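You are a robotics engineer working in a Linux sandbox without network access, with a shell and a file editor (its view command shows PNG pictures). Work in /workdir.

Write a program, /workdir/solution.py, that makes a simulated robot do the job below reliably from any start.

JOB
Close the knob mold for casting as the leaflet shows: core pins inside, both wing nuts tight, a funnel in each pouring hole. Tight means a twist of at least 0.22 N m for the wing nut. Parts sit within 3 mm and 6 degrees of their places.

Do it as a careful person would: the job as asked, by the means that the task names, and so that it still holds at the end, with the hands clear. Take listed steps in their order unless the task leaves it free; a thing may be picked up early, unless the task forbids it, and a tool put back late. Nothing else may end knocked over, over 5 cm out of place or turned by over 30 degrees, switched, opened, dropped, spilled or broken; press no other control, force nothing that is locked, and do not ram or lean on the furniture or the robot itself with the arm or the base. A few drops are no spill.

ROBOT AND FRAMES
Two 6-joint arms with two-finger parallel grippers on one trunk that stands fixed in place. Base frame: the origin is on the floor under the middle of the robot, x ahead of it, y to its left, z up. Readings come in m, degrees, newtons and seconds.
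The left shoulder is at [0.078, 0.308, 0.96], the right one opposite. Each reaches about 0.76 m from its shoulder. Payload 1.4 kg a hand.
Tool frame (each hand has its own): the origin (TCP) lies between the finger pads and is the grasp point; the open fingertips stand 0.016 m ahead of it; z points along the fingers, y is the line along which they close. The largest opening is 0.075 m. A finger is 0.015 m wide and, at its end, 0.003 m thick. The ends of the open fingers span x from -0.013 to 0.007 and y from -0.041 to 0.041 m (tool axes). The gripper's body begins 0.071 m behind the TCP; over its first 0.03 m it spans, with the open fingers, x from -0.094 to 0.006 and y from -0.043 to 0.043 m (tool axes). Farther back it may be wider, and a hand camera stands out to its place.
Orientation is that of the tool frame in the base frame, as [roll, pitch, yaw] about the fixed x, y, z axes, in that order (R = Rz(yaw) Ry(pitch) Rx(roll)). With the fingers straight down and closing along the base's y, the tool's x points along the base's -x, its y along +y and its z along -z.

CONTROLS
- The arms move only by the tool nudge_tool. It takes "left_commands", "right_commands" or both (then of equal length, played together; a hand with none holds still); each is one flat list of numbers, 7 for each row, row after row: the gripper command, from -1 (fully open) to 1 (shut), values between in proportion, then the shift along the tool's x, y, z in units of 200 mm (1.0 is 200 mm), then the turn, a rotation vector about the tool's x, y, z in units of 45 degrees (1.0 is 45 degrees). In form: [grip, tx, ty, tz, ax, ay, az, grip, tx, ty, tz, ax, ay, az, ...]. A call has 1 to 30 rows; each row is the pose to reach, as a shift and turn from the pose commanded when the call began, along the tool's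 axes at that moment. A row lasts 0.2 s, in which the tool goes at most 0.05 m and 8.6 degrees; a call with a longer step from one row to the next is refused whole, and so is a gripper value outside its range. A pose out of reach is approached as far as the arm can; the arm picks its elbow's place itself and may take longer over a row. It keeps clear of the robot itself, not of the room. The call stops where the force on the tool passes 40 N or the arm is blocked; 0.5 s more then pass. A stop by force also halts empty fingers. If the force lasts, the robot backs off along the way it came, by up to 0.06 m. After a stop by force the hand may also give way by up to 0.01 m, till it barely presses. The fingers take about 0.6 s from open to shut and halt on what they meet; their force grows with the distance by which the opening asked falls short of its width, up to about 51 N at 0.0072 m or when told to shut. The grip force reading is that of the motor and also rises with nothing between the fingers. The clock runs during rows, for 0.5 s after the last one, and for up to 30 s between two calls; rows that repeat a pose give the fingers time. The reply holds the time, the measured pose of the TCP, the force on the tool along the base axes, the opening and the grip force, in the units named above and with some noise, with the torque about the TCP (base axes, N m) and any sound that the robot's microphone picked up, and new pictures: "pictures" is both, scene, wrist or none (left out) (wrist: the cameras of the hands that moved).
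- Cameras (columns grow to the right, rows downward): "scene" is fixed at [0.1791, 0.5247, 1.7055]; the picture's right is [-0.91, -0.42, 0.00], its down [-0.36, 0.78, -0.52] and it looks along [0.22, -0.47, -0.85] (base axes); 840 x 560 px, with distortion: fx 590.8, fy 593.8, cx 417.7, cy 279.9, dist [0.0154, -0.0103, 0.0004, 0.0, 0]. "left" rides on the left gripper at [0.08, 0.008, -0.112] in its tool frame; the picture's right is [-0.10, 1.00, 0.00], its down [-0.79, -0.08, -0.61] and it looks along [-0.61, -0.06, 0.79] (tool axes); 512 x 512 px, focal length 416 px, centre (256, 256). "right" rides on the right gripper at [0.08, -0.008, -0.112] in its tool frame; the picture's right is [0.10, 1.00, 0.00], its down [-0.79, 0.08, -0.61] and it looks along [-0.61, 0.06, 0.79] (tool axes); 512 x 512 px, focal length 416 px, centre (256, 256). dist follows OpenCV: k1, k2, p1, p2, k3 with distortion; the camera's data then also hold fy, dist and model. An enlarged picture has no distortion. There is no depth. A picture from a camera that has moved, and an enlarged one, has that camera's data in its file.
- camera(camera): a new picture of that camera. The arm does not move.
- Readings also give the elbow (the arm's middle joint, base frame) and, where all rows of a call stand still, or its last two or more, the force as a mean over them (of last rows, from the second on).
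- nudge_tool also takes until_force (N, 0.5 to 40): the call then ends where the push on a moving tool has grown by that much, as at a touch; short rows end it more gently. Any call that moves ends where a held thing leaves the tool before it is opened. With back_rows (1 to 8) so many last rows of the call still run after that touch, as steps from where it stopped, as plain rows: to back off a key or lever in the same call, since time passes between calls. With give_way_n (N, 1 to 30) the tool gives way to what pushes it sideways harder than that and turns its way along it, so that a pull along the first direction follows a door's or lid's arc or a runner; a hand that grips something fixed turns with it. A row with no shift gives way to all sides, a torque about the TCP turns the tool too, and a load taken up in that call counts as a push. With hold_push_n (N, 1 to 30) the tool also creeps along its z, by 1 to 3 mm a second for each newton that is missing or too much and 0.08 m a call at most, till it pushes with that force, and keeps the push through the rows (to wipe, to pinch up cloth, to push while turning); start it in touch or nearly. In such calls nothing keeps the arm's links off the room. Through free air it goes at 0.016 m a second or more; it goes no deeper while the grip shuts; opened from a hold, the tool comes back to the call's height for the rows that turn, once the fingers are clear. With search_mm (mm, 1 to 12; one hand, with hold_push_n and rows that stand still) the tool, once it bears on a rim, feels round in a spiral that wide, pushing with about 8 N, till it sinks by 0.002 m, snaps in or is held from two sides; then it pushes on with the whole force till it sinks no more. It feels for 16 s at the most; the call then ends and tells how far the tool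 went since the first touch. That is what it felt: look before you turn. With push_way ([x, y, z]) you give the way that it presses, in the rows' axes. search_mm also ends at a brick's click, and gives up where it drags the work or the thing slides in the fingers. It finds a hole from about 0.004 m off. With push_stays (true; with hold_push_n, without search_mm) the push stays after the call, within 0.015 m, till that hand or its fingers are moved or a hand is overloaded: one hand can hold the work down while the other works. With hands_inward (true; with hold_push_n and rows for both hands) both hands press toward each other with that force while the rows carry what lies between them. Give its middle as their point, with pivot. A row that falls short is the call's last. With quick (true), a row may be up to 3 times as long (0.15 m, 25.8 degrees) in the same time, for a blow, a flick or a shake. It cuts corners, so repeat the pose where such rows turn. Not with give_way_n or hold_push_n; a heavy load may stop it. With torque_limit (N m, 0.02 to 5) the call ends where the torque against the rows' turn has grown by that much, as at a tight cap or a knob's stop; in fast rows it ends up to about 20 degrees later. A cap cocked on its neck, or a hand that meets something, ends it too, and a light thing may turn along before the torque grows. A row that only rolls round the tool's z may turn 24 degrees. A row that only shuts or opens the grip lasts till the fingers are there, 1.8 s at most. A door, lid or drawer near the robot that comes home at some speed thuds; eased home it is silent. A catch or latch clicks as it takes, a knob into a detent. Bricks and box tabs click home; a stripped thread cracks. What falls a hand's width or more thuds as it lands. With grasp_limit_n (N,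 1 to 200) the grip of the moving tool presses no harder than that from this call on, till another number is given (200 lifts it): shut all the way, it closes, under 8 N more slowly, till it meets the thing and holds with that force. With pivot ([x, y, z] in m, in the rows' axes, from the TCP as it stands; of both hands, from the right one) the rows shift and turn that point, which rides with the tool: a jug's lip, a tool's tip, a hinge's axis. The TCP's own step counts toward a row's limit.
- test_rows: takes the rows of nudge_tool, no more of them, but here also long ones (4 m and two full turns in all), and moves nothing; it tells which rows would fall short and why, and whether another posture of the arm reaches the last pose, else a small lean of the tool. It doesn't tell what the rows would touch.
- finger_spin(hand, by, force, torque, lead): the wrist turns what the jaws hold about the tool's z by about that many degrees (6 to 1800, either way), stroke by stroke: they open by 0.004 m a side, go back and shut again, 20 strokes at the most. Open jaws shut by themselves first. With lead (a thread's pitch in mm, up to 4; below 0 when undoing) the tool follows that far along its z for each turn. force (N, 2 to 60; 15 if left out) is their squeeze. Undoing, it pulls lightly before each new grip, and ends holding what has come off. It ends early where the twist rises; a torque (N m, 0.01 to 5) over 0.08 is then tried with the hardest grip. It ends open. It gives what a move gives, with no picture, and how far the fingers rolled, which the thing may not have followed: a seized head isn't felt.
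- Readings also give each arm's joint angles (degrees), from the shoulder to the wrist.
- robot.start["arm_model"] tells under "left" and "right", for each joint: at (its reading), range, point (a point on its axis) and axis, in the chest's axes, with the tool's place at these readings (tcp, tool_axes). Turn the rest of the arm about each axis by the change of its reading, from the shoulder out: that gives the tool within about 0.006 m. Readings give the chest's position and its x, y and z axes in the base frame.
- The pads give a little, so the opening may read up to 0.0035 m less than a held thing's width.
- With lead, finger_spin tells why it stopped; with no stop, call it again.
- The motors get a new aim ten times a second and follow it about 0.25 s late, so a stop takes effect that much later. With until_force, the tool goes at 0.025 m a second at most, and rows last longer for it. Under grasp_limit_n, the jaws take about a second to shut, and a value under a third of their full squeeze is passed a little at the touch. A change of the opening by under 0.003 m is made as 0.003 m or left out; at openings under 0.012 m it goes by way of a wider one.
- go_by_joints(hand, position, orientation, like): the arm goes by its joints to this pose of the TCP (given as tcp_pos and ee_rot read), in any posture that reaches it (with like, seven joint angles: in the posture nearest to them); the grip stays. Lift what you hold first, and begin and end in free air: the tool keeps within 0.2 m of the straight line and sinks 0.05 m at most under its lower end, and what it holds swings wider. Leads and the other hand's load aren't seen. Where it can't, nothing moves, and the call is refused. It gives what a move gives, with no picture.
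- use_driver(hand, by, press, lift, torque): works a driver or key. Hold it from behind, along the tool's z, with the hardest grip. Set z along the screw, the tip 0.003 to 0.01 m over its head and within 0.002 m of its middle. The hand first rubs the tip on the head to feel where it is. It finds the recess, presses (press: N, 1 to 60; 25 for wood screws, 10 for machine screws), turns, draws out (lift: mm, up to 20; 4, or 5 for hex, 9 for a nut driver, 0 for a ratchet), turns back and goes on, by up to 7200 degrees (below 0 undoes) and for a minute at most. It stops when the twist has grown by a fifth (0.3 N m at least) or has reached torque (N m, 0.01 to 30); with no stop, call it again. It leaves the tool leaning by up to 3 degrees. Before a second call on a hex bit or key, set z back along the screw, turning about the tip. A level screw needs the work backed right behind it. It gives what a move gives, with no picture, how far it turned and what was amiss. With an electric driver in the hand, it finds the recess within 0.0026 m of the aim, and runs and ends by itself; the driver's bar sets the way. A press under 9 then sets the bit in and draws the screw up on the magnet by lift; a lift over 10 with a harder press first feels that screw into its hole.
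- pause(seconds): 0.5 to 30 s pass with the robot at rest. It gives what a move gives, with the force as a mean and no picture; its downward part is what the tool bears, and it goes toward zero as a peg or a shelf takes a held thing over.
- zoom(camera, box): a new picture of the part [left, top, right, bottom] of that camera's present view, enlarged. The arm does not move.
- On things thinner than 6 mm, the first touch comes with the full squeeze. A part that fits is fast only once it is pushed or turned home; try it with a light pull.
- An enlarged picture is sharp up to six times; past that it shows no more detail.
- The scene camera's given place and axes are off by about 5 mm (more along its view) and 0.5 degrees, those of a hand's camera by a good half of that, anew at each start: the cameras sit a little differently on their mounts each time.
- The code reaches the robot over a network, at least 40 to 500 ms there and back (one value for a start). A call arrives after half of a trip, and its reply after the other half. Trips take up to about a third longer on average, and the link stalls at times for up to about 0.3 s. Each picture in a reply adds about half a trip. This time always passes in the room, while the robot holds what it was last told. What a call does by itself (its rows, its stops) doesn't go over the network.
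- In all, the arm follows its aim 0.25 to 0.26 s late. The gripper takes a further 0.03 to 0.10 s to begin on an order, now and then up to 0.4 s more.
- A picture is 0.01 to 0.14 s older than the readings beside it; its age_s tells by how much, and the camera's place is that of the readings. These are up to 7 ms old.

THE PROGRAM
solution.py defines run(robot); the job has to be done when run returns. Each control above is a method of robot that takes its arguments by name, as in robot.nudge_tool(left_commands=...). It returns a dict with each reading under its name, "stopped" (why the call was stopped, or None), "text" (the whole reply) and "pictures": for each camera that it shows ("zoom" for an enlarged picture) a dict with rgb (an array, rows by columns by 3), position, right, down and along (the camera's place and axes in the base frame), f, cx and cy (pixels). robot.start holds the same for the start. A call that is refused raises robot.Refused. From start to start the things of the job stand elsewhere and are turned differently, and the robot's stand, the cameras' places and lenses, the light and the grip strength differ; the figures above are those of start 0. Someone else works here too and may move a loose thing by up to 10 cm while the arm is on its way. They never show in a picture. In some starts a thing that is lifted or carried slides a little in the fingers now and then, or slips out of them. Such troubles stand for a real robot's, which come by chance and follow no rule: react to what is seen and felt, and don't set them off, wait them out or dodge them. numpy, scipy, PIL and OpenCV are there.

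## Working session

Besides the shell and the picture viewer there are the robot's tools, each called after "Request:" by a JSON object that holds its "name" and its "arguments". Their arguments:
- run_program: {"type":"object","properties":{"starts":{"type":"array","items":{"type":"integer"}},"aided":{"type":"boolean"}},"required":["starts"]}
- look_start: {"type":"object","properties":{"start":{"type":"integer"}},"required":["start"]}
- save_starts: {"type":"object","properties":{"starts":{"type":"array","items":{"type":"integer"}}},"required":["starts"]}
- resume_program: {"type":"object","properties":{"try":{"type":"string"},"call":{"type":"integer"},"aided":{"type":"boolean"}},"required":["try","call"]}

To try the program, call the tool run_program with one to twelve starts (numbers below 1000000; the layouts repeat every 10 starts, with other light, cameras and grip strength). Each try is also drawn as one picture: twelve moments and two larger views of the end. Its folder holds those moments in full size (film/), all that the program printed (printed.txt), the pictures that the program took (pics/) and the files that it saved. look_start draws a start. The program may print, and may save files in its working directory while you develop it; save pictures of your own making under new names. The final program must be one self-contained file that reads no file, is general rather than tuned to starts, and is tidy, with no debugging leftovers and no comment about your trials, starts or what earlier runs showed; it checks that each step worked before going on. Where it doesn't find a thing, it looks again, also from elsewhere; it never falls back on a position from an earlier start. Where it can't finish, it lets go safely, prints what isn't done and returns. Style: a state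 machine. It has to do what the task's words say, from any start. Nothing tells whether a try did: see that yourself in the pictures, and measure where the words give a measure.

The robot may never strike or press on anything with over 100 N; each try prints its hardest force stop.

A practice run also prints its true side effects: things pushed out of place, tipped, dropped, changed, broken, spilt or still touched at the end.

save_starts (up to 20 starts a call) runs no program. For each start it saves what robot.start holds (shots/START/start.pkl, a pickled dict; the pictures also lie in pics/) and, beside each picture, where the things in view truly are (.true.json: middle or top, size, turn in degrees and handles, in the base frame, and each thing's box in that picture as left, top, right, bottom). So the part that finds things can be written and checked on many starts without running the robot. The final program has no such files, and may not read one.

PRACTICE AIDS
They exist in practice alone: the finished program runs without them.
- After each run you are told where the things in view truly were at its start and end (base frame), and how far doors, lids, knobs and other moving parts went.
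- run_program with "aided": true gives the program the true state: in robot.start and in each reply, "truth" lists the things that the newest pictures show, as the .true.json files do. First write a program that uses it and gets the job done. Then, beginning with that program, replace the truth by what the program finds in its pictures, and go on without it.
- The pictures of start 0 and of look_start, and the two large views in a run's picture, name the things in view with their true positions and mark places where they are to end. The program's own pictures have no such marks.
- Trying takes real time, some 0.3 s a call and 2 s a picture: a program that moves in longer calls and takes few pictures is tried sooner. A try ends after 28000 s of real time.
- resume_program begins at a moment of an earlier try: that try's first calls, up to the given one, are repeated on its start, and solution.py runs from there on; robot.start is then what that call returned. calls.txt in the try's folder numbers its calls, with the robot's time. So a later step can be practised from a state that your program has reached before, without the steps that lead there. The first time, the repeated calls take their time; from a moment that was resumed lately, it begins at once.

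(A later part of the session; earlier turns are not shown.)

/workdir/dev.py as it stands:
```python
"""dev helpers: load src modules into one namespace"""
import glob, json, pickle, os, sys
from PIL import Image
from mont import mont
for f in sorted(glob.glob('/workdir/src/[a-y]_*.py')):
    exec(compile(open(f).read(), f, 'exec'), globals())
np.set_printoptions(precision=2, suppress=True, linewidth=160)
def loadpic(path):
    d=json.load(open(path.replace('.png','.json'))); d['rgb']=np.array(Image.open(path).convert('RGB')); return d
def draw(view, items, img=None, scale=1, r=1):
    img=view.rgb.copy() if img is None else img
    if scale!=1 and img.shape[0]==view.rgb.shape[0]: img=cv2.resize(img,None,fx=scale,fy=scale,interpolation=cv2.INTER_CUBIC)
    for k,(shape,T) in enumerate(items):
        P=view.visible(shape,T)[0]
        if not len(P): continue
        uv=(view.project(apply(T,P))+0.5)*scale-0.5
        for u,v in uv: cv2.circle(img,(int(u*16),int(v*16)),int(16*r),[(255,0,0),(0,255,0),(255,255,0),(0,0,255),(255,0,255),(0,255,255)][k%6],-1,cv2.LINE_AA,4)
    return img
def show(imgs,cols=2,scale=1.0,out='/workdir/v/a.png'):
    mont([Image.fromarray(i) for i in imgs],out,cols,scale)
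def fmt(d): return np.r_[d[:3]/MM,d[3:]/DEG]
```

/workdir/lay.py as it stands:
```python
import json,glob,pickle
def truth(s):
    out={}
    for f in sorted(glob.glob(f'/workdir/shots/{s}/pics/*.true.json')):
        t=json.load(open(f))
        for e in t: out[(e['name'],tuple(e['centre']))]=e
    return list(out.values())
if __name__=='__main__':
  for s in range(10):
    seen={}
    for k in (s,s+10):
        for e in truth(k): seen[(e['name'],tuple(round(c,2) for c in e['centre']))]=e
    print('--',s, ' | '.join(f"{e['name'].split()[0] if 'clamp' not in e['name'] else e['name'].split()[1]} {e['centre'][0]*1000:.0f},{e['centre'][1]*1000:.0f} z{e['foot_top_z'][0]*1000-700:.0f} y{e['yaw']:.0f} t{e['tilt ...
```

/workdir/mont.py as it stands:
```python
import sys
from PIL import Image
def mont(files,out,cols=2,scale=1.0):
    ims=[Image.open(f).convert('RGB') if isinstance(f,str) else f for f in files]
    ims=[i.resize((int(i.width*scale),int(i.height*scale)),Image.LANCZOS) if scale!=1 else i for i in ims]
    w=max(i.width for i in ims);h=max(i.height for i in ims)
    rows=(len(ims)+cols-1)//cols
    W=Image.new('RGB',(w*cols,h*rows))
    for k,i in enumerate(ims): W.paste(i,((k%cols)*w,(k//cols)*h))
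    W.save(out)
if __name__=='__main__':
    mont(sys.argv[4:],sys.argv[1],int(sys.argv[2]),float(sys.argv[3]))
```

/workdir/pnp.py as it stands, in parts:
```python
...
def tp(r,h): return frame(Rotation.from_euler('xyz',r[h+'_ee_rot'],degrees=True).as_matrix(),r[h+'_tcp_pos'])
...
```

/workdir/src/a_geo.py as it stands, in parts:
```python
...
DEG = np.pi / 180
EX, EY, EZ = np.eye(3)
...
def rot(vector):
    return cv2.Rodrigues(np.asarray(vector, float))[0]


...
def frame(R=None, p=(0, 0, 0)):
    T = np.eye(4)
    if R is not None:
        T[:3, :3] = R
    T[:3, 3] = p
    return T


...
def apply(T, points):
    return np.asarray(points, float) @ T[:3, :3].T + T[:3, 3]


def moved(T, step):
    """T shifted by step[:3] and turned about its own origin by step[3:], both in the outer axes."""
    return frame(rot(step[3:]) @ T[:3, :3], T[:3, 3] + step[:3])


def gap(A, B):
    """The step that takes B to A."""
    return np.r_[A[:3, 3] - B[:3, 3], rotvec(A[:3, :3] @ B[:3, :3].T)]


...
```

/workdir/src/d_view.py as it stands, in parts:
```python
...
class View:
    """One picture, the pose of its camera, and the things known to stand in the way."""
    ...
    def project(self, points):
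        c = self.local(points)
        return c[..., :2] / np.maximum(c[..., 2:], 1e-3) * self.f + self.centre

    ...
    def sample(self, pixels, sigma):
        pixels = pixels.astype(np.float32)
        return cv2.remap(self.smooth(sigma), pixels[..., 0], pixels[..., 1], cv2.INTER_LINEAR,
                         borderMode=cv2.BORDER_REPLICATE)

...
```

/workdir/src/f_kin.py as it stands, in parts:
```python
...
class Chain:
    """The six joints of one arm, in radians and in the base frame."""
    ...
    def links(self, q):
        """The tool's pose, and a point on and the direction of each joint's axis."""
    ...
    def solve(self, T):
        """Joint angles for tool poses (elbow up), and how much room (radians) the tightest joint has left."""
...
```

```bash
cd /workdir && sed -i "s/t=json.load(open(f))/t=json.load(open(f)); t=t if isinstance(t,list) else t['things']/" lay.py && python3 lay.py; python3 -c "
import json
t=json.load(open('/workdir/shots/0/pics/000_scene.true.json')); print(t.keys())"
```

```text
-- 0 base 525,35 z51 y-90 t0 | plate 635,-155 z61 y-90 t0 | core 377,130 z51 y-135 t0 | core 623,17 z51 y-171 t0 | mold 535,35 z40 y-90 t0 | pink 387,-32 z51 y-30 t0 | small 414,-204 z51 y139 t0 | small 368,-277 z40 y20 t0 | teal 666,273 z51 y137 t0 | wing 401,58 z51 y171 t90 | wing 572,176 z51 y177 t90
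-- 1 base 525,35 z51 y-90 t0 | plate 635,-155 z61 y-90 t0 | core 643,129 z51 y164 t0 | core 560,239 z51 y-106 t0 | mold 535,35 z40 y-90 t0 | pink 404,1 z51 y25 t0 | small 363,-295 z40 y123 t0 | small 538,-286 z51 y-127 t0 | teal 665,45 z51 y-144 t0 | wing 402,-235 z51 y-90 t90 | wing 384,92 z51 y-4 t90
-- 2 base 525,85 z51 y-90 t0 | plate 635,-105 z61 y-90 t0 | core 507,290 z51 y-55 t0 | core 383,-14 z51 y-57 t0 | mold 535,85 z40 y-90 t0 | pink 411,344 z51 y24 t0 | small 363,100 z40 y158 t0 | small 568,-176 z51 y-63 t0 | teal 641,76 z51 y-86 t0 | wing 389,-72 z51 y-121 t90 | wing 380,-139 z51 y-114 t90
-- 3 base 425,85 z51 y-90 t0 | plate 535,-105 z61 y-90 t0 | core 315,77 z51 y-64 t0 | core 309,18 z51 y14 t0 | mold 435,85 z40 y-90 t0 | pink 308,387 z51 y-128 t0 | small 472,-176 z51 y168 t0 | small 332,-265 z24 y-27 t70 | teal 496,318 z51 y50 t0 | wing 323,154 z51 y-154 t90 | wing 610,69 z40 y-59 t0
-- 4 base 475,35 z51 y-90 t0 | plate 585,-155 z61 y-90 t0 | core 557,330 z51 y20 t0 | core 419,311 z51 y-153 t0 | mold 485,35 z40 y-90 t0 | pink 508,240 z51 y98 t0 | small 380,-288 z51 y-21 t0 | small 394,-28 z51 y-61 t0 | teal 631,214 z51 y-88 t0 | wing 344,48 z51 y87 t90 | wing 570,3 z51 y-40 t90
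-- 5 base 525,35 z51 y-90 t0 | plate 635,-155 z61 y-90 t0 | core 396,-68 z51 y50 t0 | core 406,-31 z51 y-24 t0 | mold 535,35 z40 y-90 t0 | pink 388,114 z51 y0 t0 | small 394,-245 z51 y-17 t0 | small 439,32 z51 y-125 t0 | teal 455,315 z51 y-128 t0 | wing 648,-23 z51 y28 t90 | wing 365,29 z33 y-24 t109
-- 6 base 425,185 z51 y-90 t0 | plate 535,-5 z61 y-90 t0 | core 530,483 z51 y121 t0 | core 454,501 z51 y146 t0 | mold 435,185 z40 y-90 t0 | pink 458,388 z51 y126 t0 | small 444,-63 z51 y97 t0 | small 410,-135 z51 y-102 t0 | teal 573,245 z51 y73 t0 | wing 329,154 z51 y-79 t90 | wing 267,209 z32 y25 t81
-- 7 base 375,85 z51 y-90 t0 | plate 485,-105 z61 y-90 t0 | core 417,311 z51 y-25 t0 | core 242,130 z51 y-57 t0 | mold 691,-16 z40 y-82 t0 | mold 385,85 z40 y-90 t0 | pink 245,315 z51 y51 t0 | small 387,-221 z51 y-106 t0 | small 216,28 z40 y160 t0 | teal 507,372 z51 y-13 t0 | wing 304,-131 z51 y-162 t90 | wing 271,84 z51 y-11 t90
-- 8 base 375,185 z51 y-90 t0 | plate 485,-5 z61 y-90 t0 | core 574,347 z38 y89 t90 | core 467,223 z51 y-44 t0 | mold 693,238 z40 y-91 t0 | mold 385,185 z40 y-90 t0 | pink 284,476 z51 y-120 t0 | shirt 570,-320 z40 y-90 t0 | small 552,12 z40 y79 t0 | small 553,-75 z40 y-5 t0 | teal 425,409 z51 y177 t0 | wing 336,2 z51 y61 t90 | wing 419,-50 z51 y-9 t90
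-- 9 base 425,35 z51 y-90 t0 | plate 535,-155 z61 y-90 t0 | core 504,-31 z51 y89 t0 | core 507,148 z51 y-50 t0 | mold 721,120 z40 y-92 t0 | mold 435,35 z40 y-90 t0 | pink 416,362 z51 y-178 t0 | shirt 620,540 z40 y-90 t0 | small 385,-130 z51 y-165 t0 | small 249,-256 z21 y93 t70 | teal 568,155 z51 y90 t0 | wing 437,-122 z51 y-98 t90 | wing 341,8 z51 y31 t90
dict_keys(['time_s', 'things'])
```

```bash
cd /workdir && cat > t.py <<'E'
from dev import *
import lay
log,st=pickle.load(open('runs/006_start16/log.pkl','rb'))
print(log[0]['r'].keys()); print(log[0]['r'].get('text','')[:900])
show([log[i]['pic']['rgb'] for i in (0,3,7,24,30,40)],3,0.9)
st=pickle.load(open('shots/0/start.pkl','rb'))
for h,P in (('left',(0.525,0.117)),('right',(0.525,-0.047)),('left',(0.525,0.003)),('right',(0.525,0.003)),('left',(0.525,0.035))):
    ch=Chain(st,h)
    for z in (0.78,0.84):
        s=''
        for yaw in range(-180,180,15):
            T=frame(rot(EZ*yaw*DEG)@np.diag([-1.,1,-1]),(*P,z)); s+='%4d'%(ch.solve(T)[1]/DEG)
        print(h,P,z,s)
print(ch.range/DEG, ch.upper, ch.fore, ch.neck, ch.cross, ch.lead, ch.foot)
E
python3 t.py; head -c 1500 runs/005_start3/calls.txt
```

```text
dict_keys(['stopped', 'text', 'clock', 'left_tcp_pos', 'left_ee_rot', 'left_ft_force', 'left_wrist_torque', 'left_opening', 'left_finger_force', 'left_joint angles', 'left_elbow', 'right_tcp_pos', 'right_ee_rot', 'right_ft_force', 'right_wrist_torque', 'right_opening', 'right_finger_force', 'right_joint angles', 'right_elbow', "left joints allow a turn about the tool's z of", 'chest position', 'chest axes', 'truth'])
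clock: 7.3
left_tcp_pos: [0.3936, 0.2162, 0.8977]
left_ee_rot: [-177.6, 30.0, 146.3]
left_ft_force: [-0.1, 1.4, 1.6]
left_wrist_torque: [0.02, 0.05, -0.01]
left_opening: 0.075
left_finger_force: 0.1
left_joint angles: [10.1, 3.7, 0.0, 121.9, 27.4, 76.2, -20.9]
left_elbow: [0.097, 0.2931, 1.2231]
right_tcp_pos: [0.2678, -0.3998, 0.999]
right_ee_rot: [-179.3, -0.2, 179.9]
right_ft_force: [-1.6, 1.1, -0.9]
right_wrist_torque: [-0.05, -0.03, -0.04]
right_opening: 0.075
right_finger_force: 0.0
right_joint angles: [-21.2, -0.3, 0.0, 100.6, 79.6, 90.7, -21.1]
right_elbow: [0.0769, -0.3069, 1.2239]
left joints allow a turn about the tool's z of: [100.0, -150.0]
chest position: [0.0001, -0.0, 0.9599]
chest axes: [[1.0, 0.0, 0.0], [0.0, 1.0, 0.0], [0.0, 0.0, 1.0]]
left (0.525, 0.117) 0.78  -38 -22  -6   9  14  11   6   1  -7  -8  -9  -9  -8  -7   0   6  10  14  11  -4 -20 -36 -52 -54
left (0.525, 0.117) 0.84  -38 -22  -6   9  11   6   0  -8  -9 -11 -11 -11 -11 -10  -8   0   6  10  11  -4 -20 -36 -52 -54
right (0.525, -0.047) 0.78  -30 -47 -60 -44 -27 -11   3   5  -4  -9 -11 -13 -15 -15 -16 -15 -14 -13 -11  -8   0   6   0 -14
right (0.525, -0.047) 0.84  -30 -47 -60 -44 -27 -11   3  -2  -9 -11 -13 -15 -17 -18 -18 -18 -17 -15 -13 -11  -8   0   0 -14
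left (0.525, 0.003) 0.78  -26 -10  -7  -9 -12 -14 -17 -19 -20 -21 -21 -21 -20 -18 -16 -13 -11  -8   0 -16 -32 -48 -59 -42
left (0.525, 0.003) 0.84  -26 -10  -9 -11 -14 -17 -19 -21 -22 -23 -24 -23 -22 -20 -18 -16 -13 -10  -8 -16 -32 -48 -59 -42
right (0.525, 0.003) 0.78  -26 -42 -58 -49 -32 -16  -4  -9 -11 -14 -16 -19 -20 -22 -22 -22 -21 -19 -17 -15 -12 -10  -7 -10
right (0.525, 0.003) 0.84  -26 -42 -58 -49 -32 -16  -9 -11 -14 -16 -19 -21 -23 -24 -24 -24 -23 -22 -20 -17 -15 -12 -10 -10
left (0.525, 0.035) 0.78  -29 -13   1   2  -7 -10 -12 -14 -16 -17 -17 -17 -16 -14 -12 -10  -8   2   2 -13 -29 -45 -61 -46
left (0.525, 0.035) 0.84  -29 -13   1  -7 -10 -12 -15 -17 -18 -19 -20 -19 -18 -17 -15 -12 -10  -7   2 -13 -29 -45 -61 -46
[[-148.  173.]
 [ -88.  118.]
 [   2.  175.]
 [ -88.   88.]
 [   2.  178.]
 [-118.  118.]] 0.2640518322328492 0.2522337609160551 0.07400096955006591 [-0.04 -0.   -0.17] 0.019996501293416305 [0.06 0.3  0.96]
1 2.6 s nudge_tool
2 2.7 s zoom
3 2.8 s zoom
4 2.9 s zoom
5 3.0 s zoom
6 3.1 s zoom
7 3.2 s zoom
8 3.4 s zoom
9 3.5 s zoom
10 3.6 s zoom
11 3.7 s zoom
```

View /workdir/v/a.png

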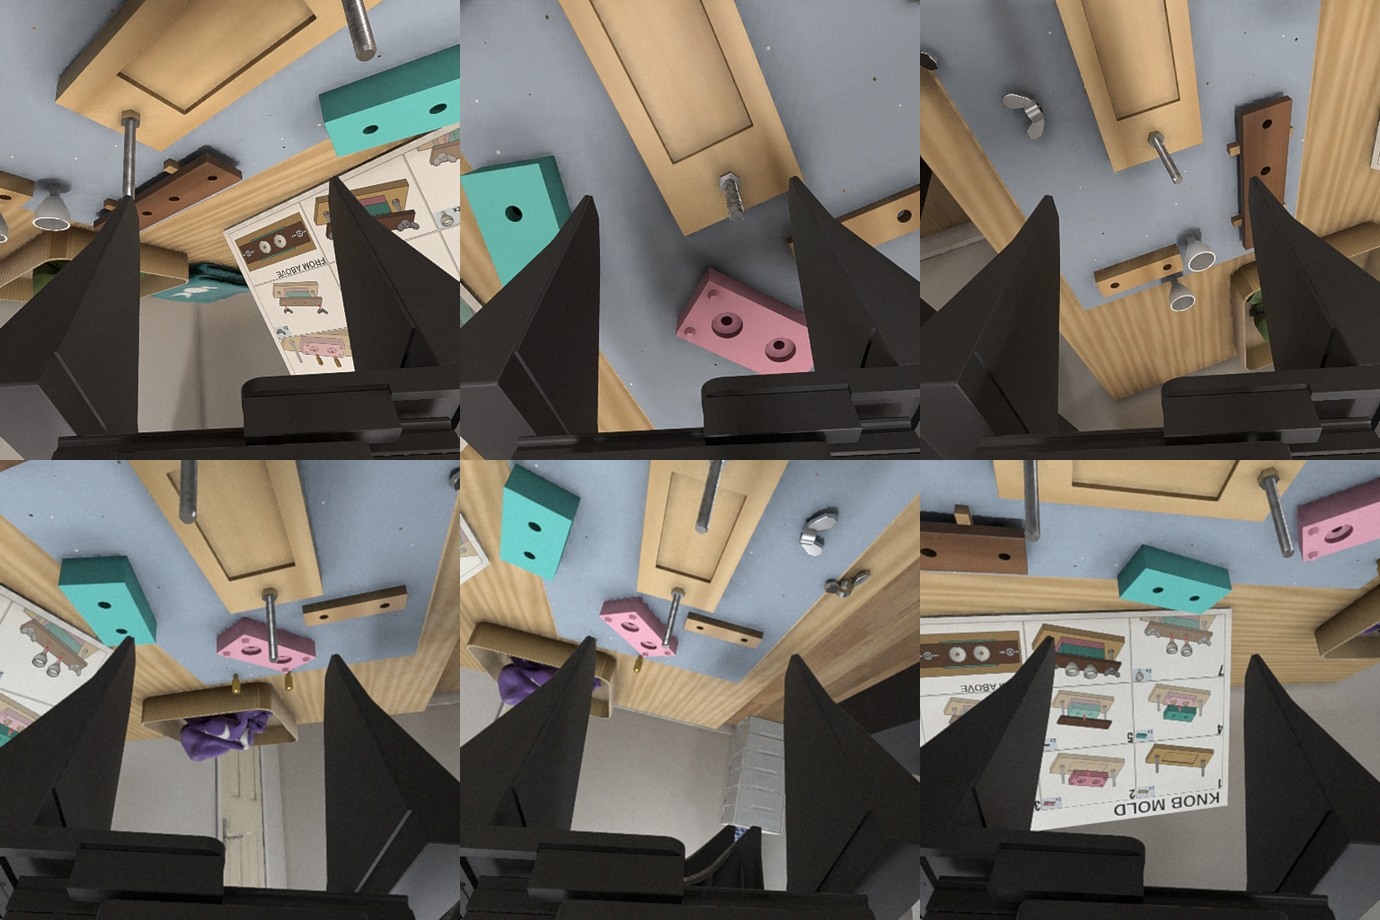

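```bash
cd /workdir && cat > t.py <<'E'
from dev import *
from pnp import tp
for s in (3,4,16):
  log,st=pickle.load(open(f'runs/006_start{s}/log.pkl','rb'))
  for h in ('left','right'):
    ch=Chain(st,h); L=[e for e in log if e['h']==h]
    qc=np.array([ch.solve(e['cmd'])[0] for e in L]); qm=np.array([ch.solve(tp(e['r'],h))[0] for e in L])
    E=(qm-qc)[1:]/DEG; 
    # last direction along the straight path
    D=np.array([(qc[i]-ch.solve(moved(L[i]['cmd'],0.05*gap(L[i-1]['cmd'],L[i]['cmd'])))[0]) for i in range(1,len(L))])/DEG
    G=[]
    for q in qm[1:]:
        T,P,A=ch.links(q); c=apply(T,(-0.044,0,-0.12)); G.append(np.cross(c-P,-EZ).dot(np.eye(3)).__mul__(A).sum(1))
    G=np.array(G); out=''
    for j in range(6):
        M=np.c_[np.tanh(D[:,j]/0.1),G[:,j]] if j in(1,2,3) else np.c_[np.tanh(D[:,j]/0.1),np.ones(len(D))]
        x=np.linalg.lstsq(M,E[:,j],rcond=None)[0]; out+=' | f%.2f s%5.2f r%.2f/%.2f'%(-x[0],x[1]*(np.mean(G[:,j]) if j in (1,2,3) else 1),np.std(E[:,j]-M@x),np.std(E[:,j]))
    print(s,h[0],out)
E
python3 t.py
```

```text
3 l  | f0.26 s 0.01 r0.15/0.29 | f0.65 s 0.04 r0.33/0.68 | f0.58 s 0.11 r0.40/0.67 | f0.45 s 0.01 r0.30/0.50 | f0.42 s 0.06 r0.14/0.43 | f0.33 s-0.04 r0.16/0.35
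3 r  | f0.23 s-0.06 r0.09/0.24 | f0.88 s 0.26 r0.51/0.84 | f0.55 s 0.07 r0.47/0.61 | f0.38 s-0.09 r0.32/0.41 | f0.36 s-0.10 r0.17/0.39 | f0.42 s-0.02 r0.15/0.43
4 l  | f0.31 s 0.03 r0.12/0.31 | f0.85 s 0.18 r0.37/0.85 | f0.64 s 0.07 r0.40/0.72 | f0.49 s 0.03 r0.19/0.44 | f0.43 s 0.07 r0.17/0.46 | f0.43 s 0.03 r0.15/0.44
4 r  | f0.23 s 0.02 r0.09/0.24 | f0.85 s 0.06 r0.42/0.83 | f0.63 s 0.17 r0.45/0.66 | f0.49 s-0.08 r0.34/0.42 | f0.51 s-0.06 r0.19/0.53 | f0.50 s-0.02 r0.15/0.52
16 l  | f0.31 s-0.00 r0.18/0.33 | f0.62 s 0.09 r0.27/0.65 | f0.56 s-0.02 r0.19/0.58 | f0.36 s 0.07 r0.20/0.38 | f0.48 s-0.08 r0.19/0.50 | f0.42 s-0.06 r0.14/0.43
16 r  | f0.28 s-0.02 r0.09/0.27 | f0.92 s 0.19 r0.57/0.96 | f0.74 s 0.12 r0.22/0.72 | f0.55 s 0.05 r0.22/0.48 | f0.43 s 0.02 r0.19/0.43 | f0.44 s-0.08 r0.11/0.44
```

```bash
cd /workdir
cat > t.py <<'E'
from dev import *
import lay
# racks + leaflet in scene pictures
ims=[]
for s in (0,1,2,3,4,6,7,8,9,12,16,18):
    p=loadpic(f'shots/{s}/pics/000_scene.png'); v=View(p)
    tr={e['name']:e for e in lay.truth(s)}
    b=tr['mold project board']['centre']
    X,Y=np.meshgrid(np.arange(-0.3,0.5,0.002),np.arange(0.55,-0.55,-0.002))
    P=np.stack([X+b[0],Y+b[1],0*X+0.755],-1)
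    im=v.sample(v.project(P),0.3).astype(np.uint8)
    for x,y,l,w in ((-65,-270,110,35),(-75,160,110,28),(0,0,320,660)):
        cv2.rectangle(im,(int((x-l/2+300)/2),int((550-y-w/2)/2)),(int((x+l/2+300)/2),int((550-y+w/2)/2)),(255,0,0),1)
    ims.append(im)
    print(s,[ (e['name'],e['centre'],e.get('size'),e.get('yaw')) for e in lay.truth(s) if 'leaf' in e['name']])
show(ims,6,0.62)
E
python3 t.py
```

```text
0 []
1 []
2 []
3 []
4 []
6 []
7 [('mold leaflet', [0.691, -0.016, 0.873], [0.42, 0.193, 0.265], -82.0)]
8 [('mold leaflet', [0.693, 0.238, 0.873], [0.42, 0.193, 0.265], -91.0)]Traceback (most recent call last):
  File "/workdir/t.py", line 8, in <module>
    b=tr['mold project board']['centre']
      ~~^^^^^^^^^^^^^^^^^^^^^^
KeyError: 'mold project board'
```

View /workdir/v/a.png

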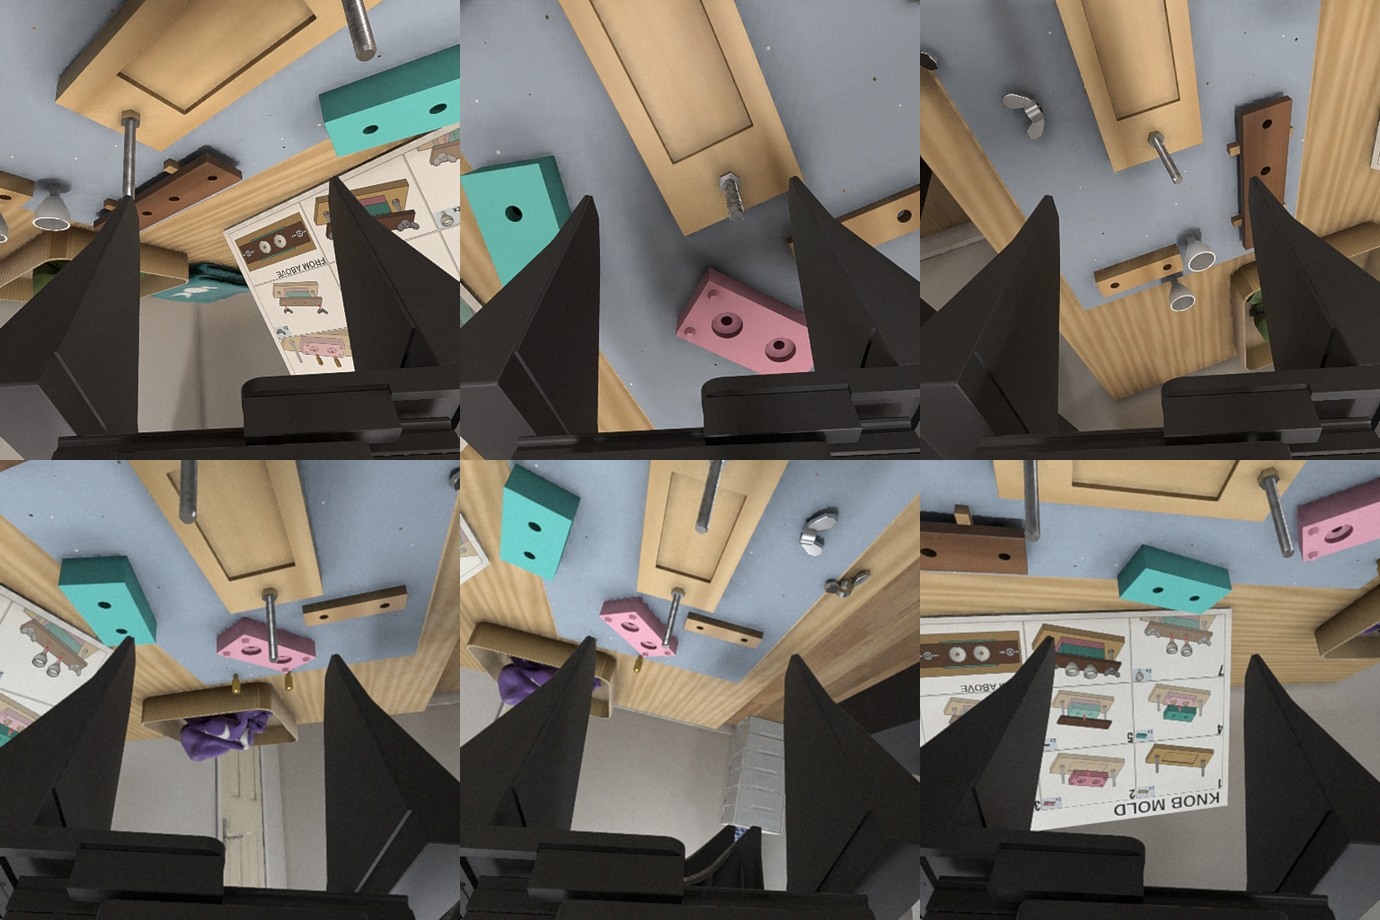

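```bash
cd /workdir && cat >> lay.py <<'E'
def layout(s):
    seen={}
    for k in (s%10,s%10+10):
        for e in truth(k): seen[(e['name'],tuple(round(c,2) for c in e['centre']))]=e
    return list(seen.values())
E
sed -i "s/tr={e\['name'\]:e for e in lay.truth(s)}/tr={e['name']:e for e in lay.layout(s)}/; /print(s,/d" t.py && python3 t.py && echo ok
```

```text
ok
```

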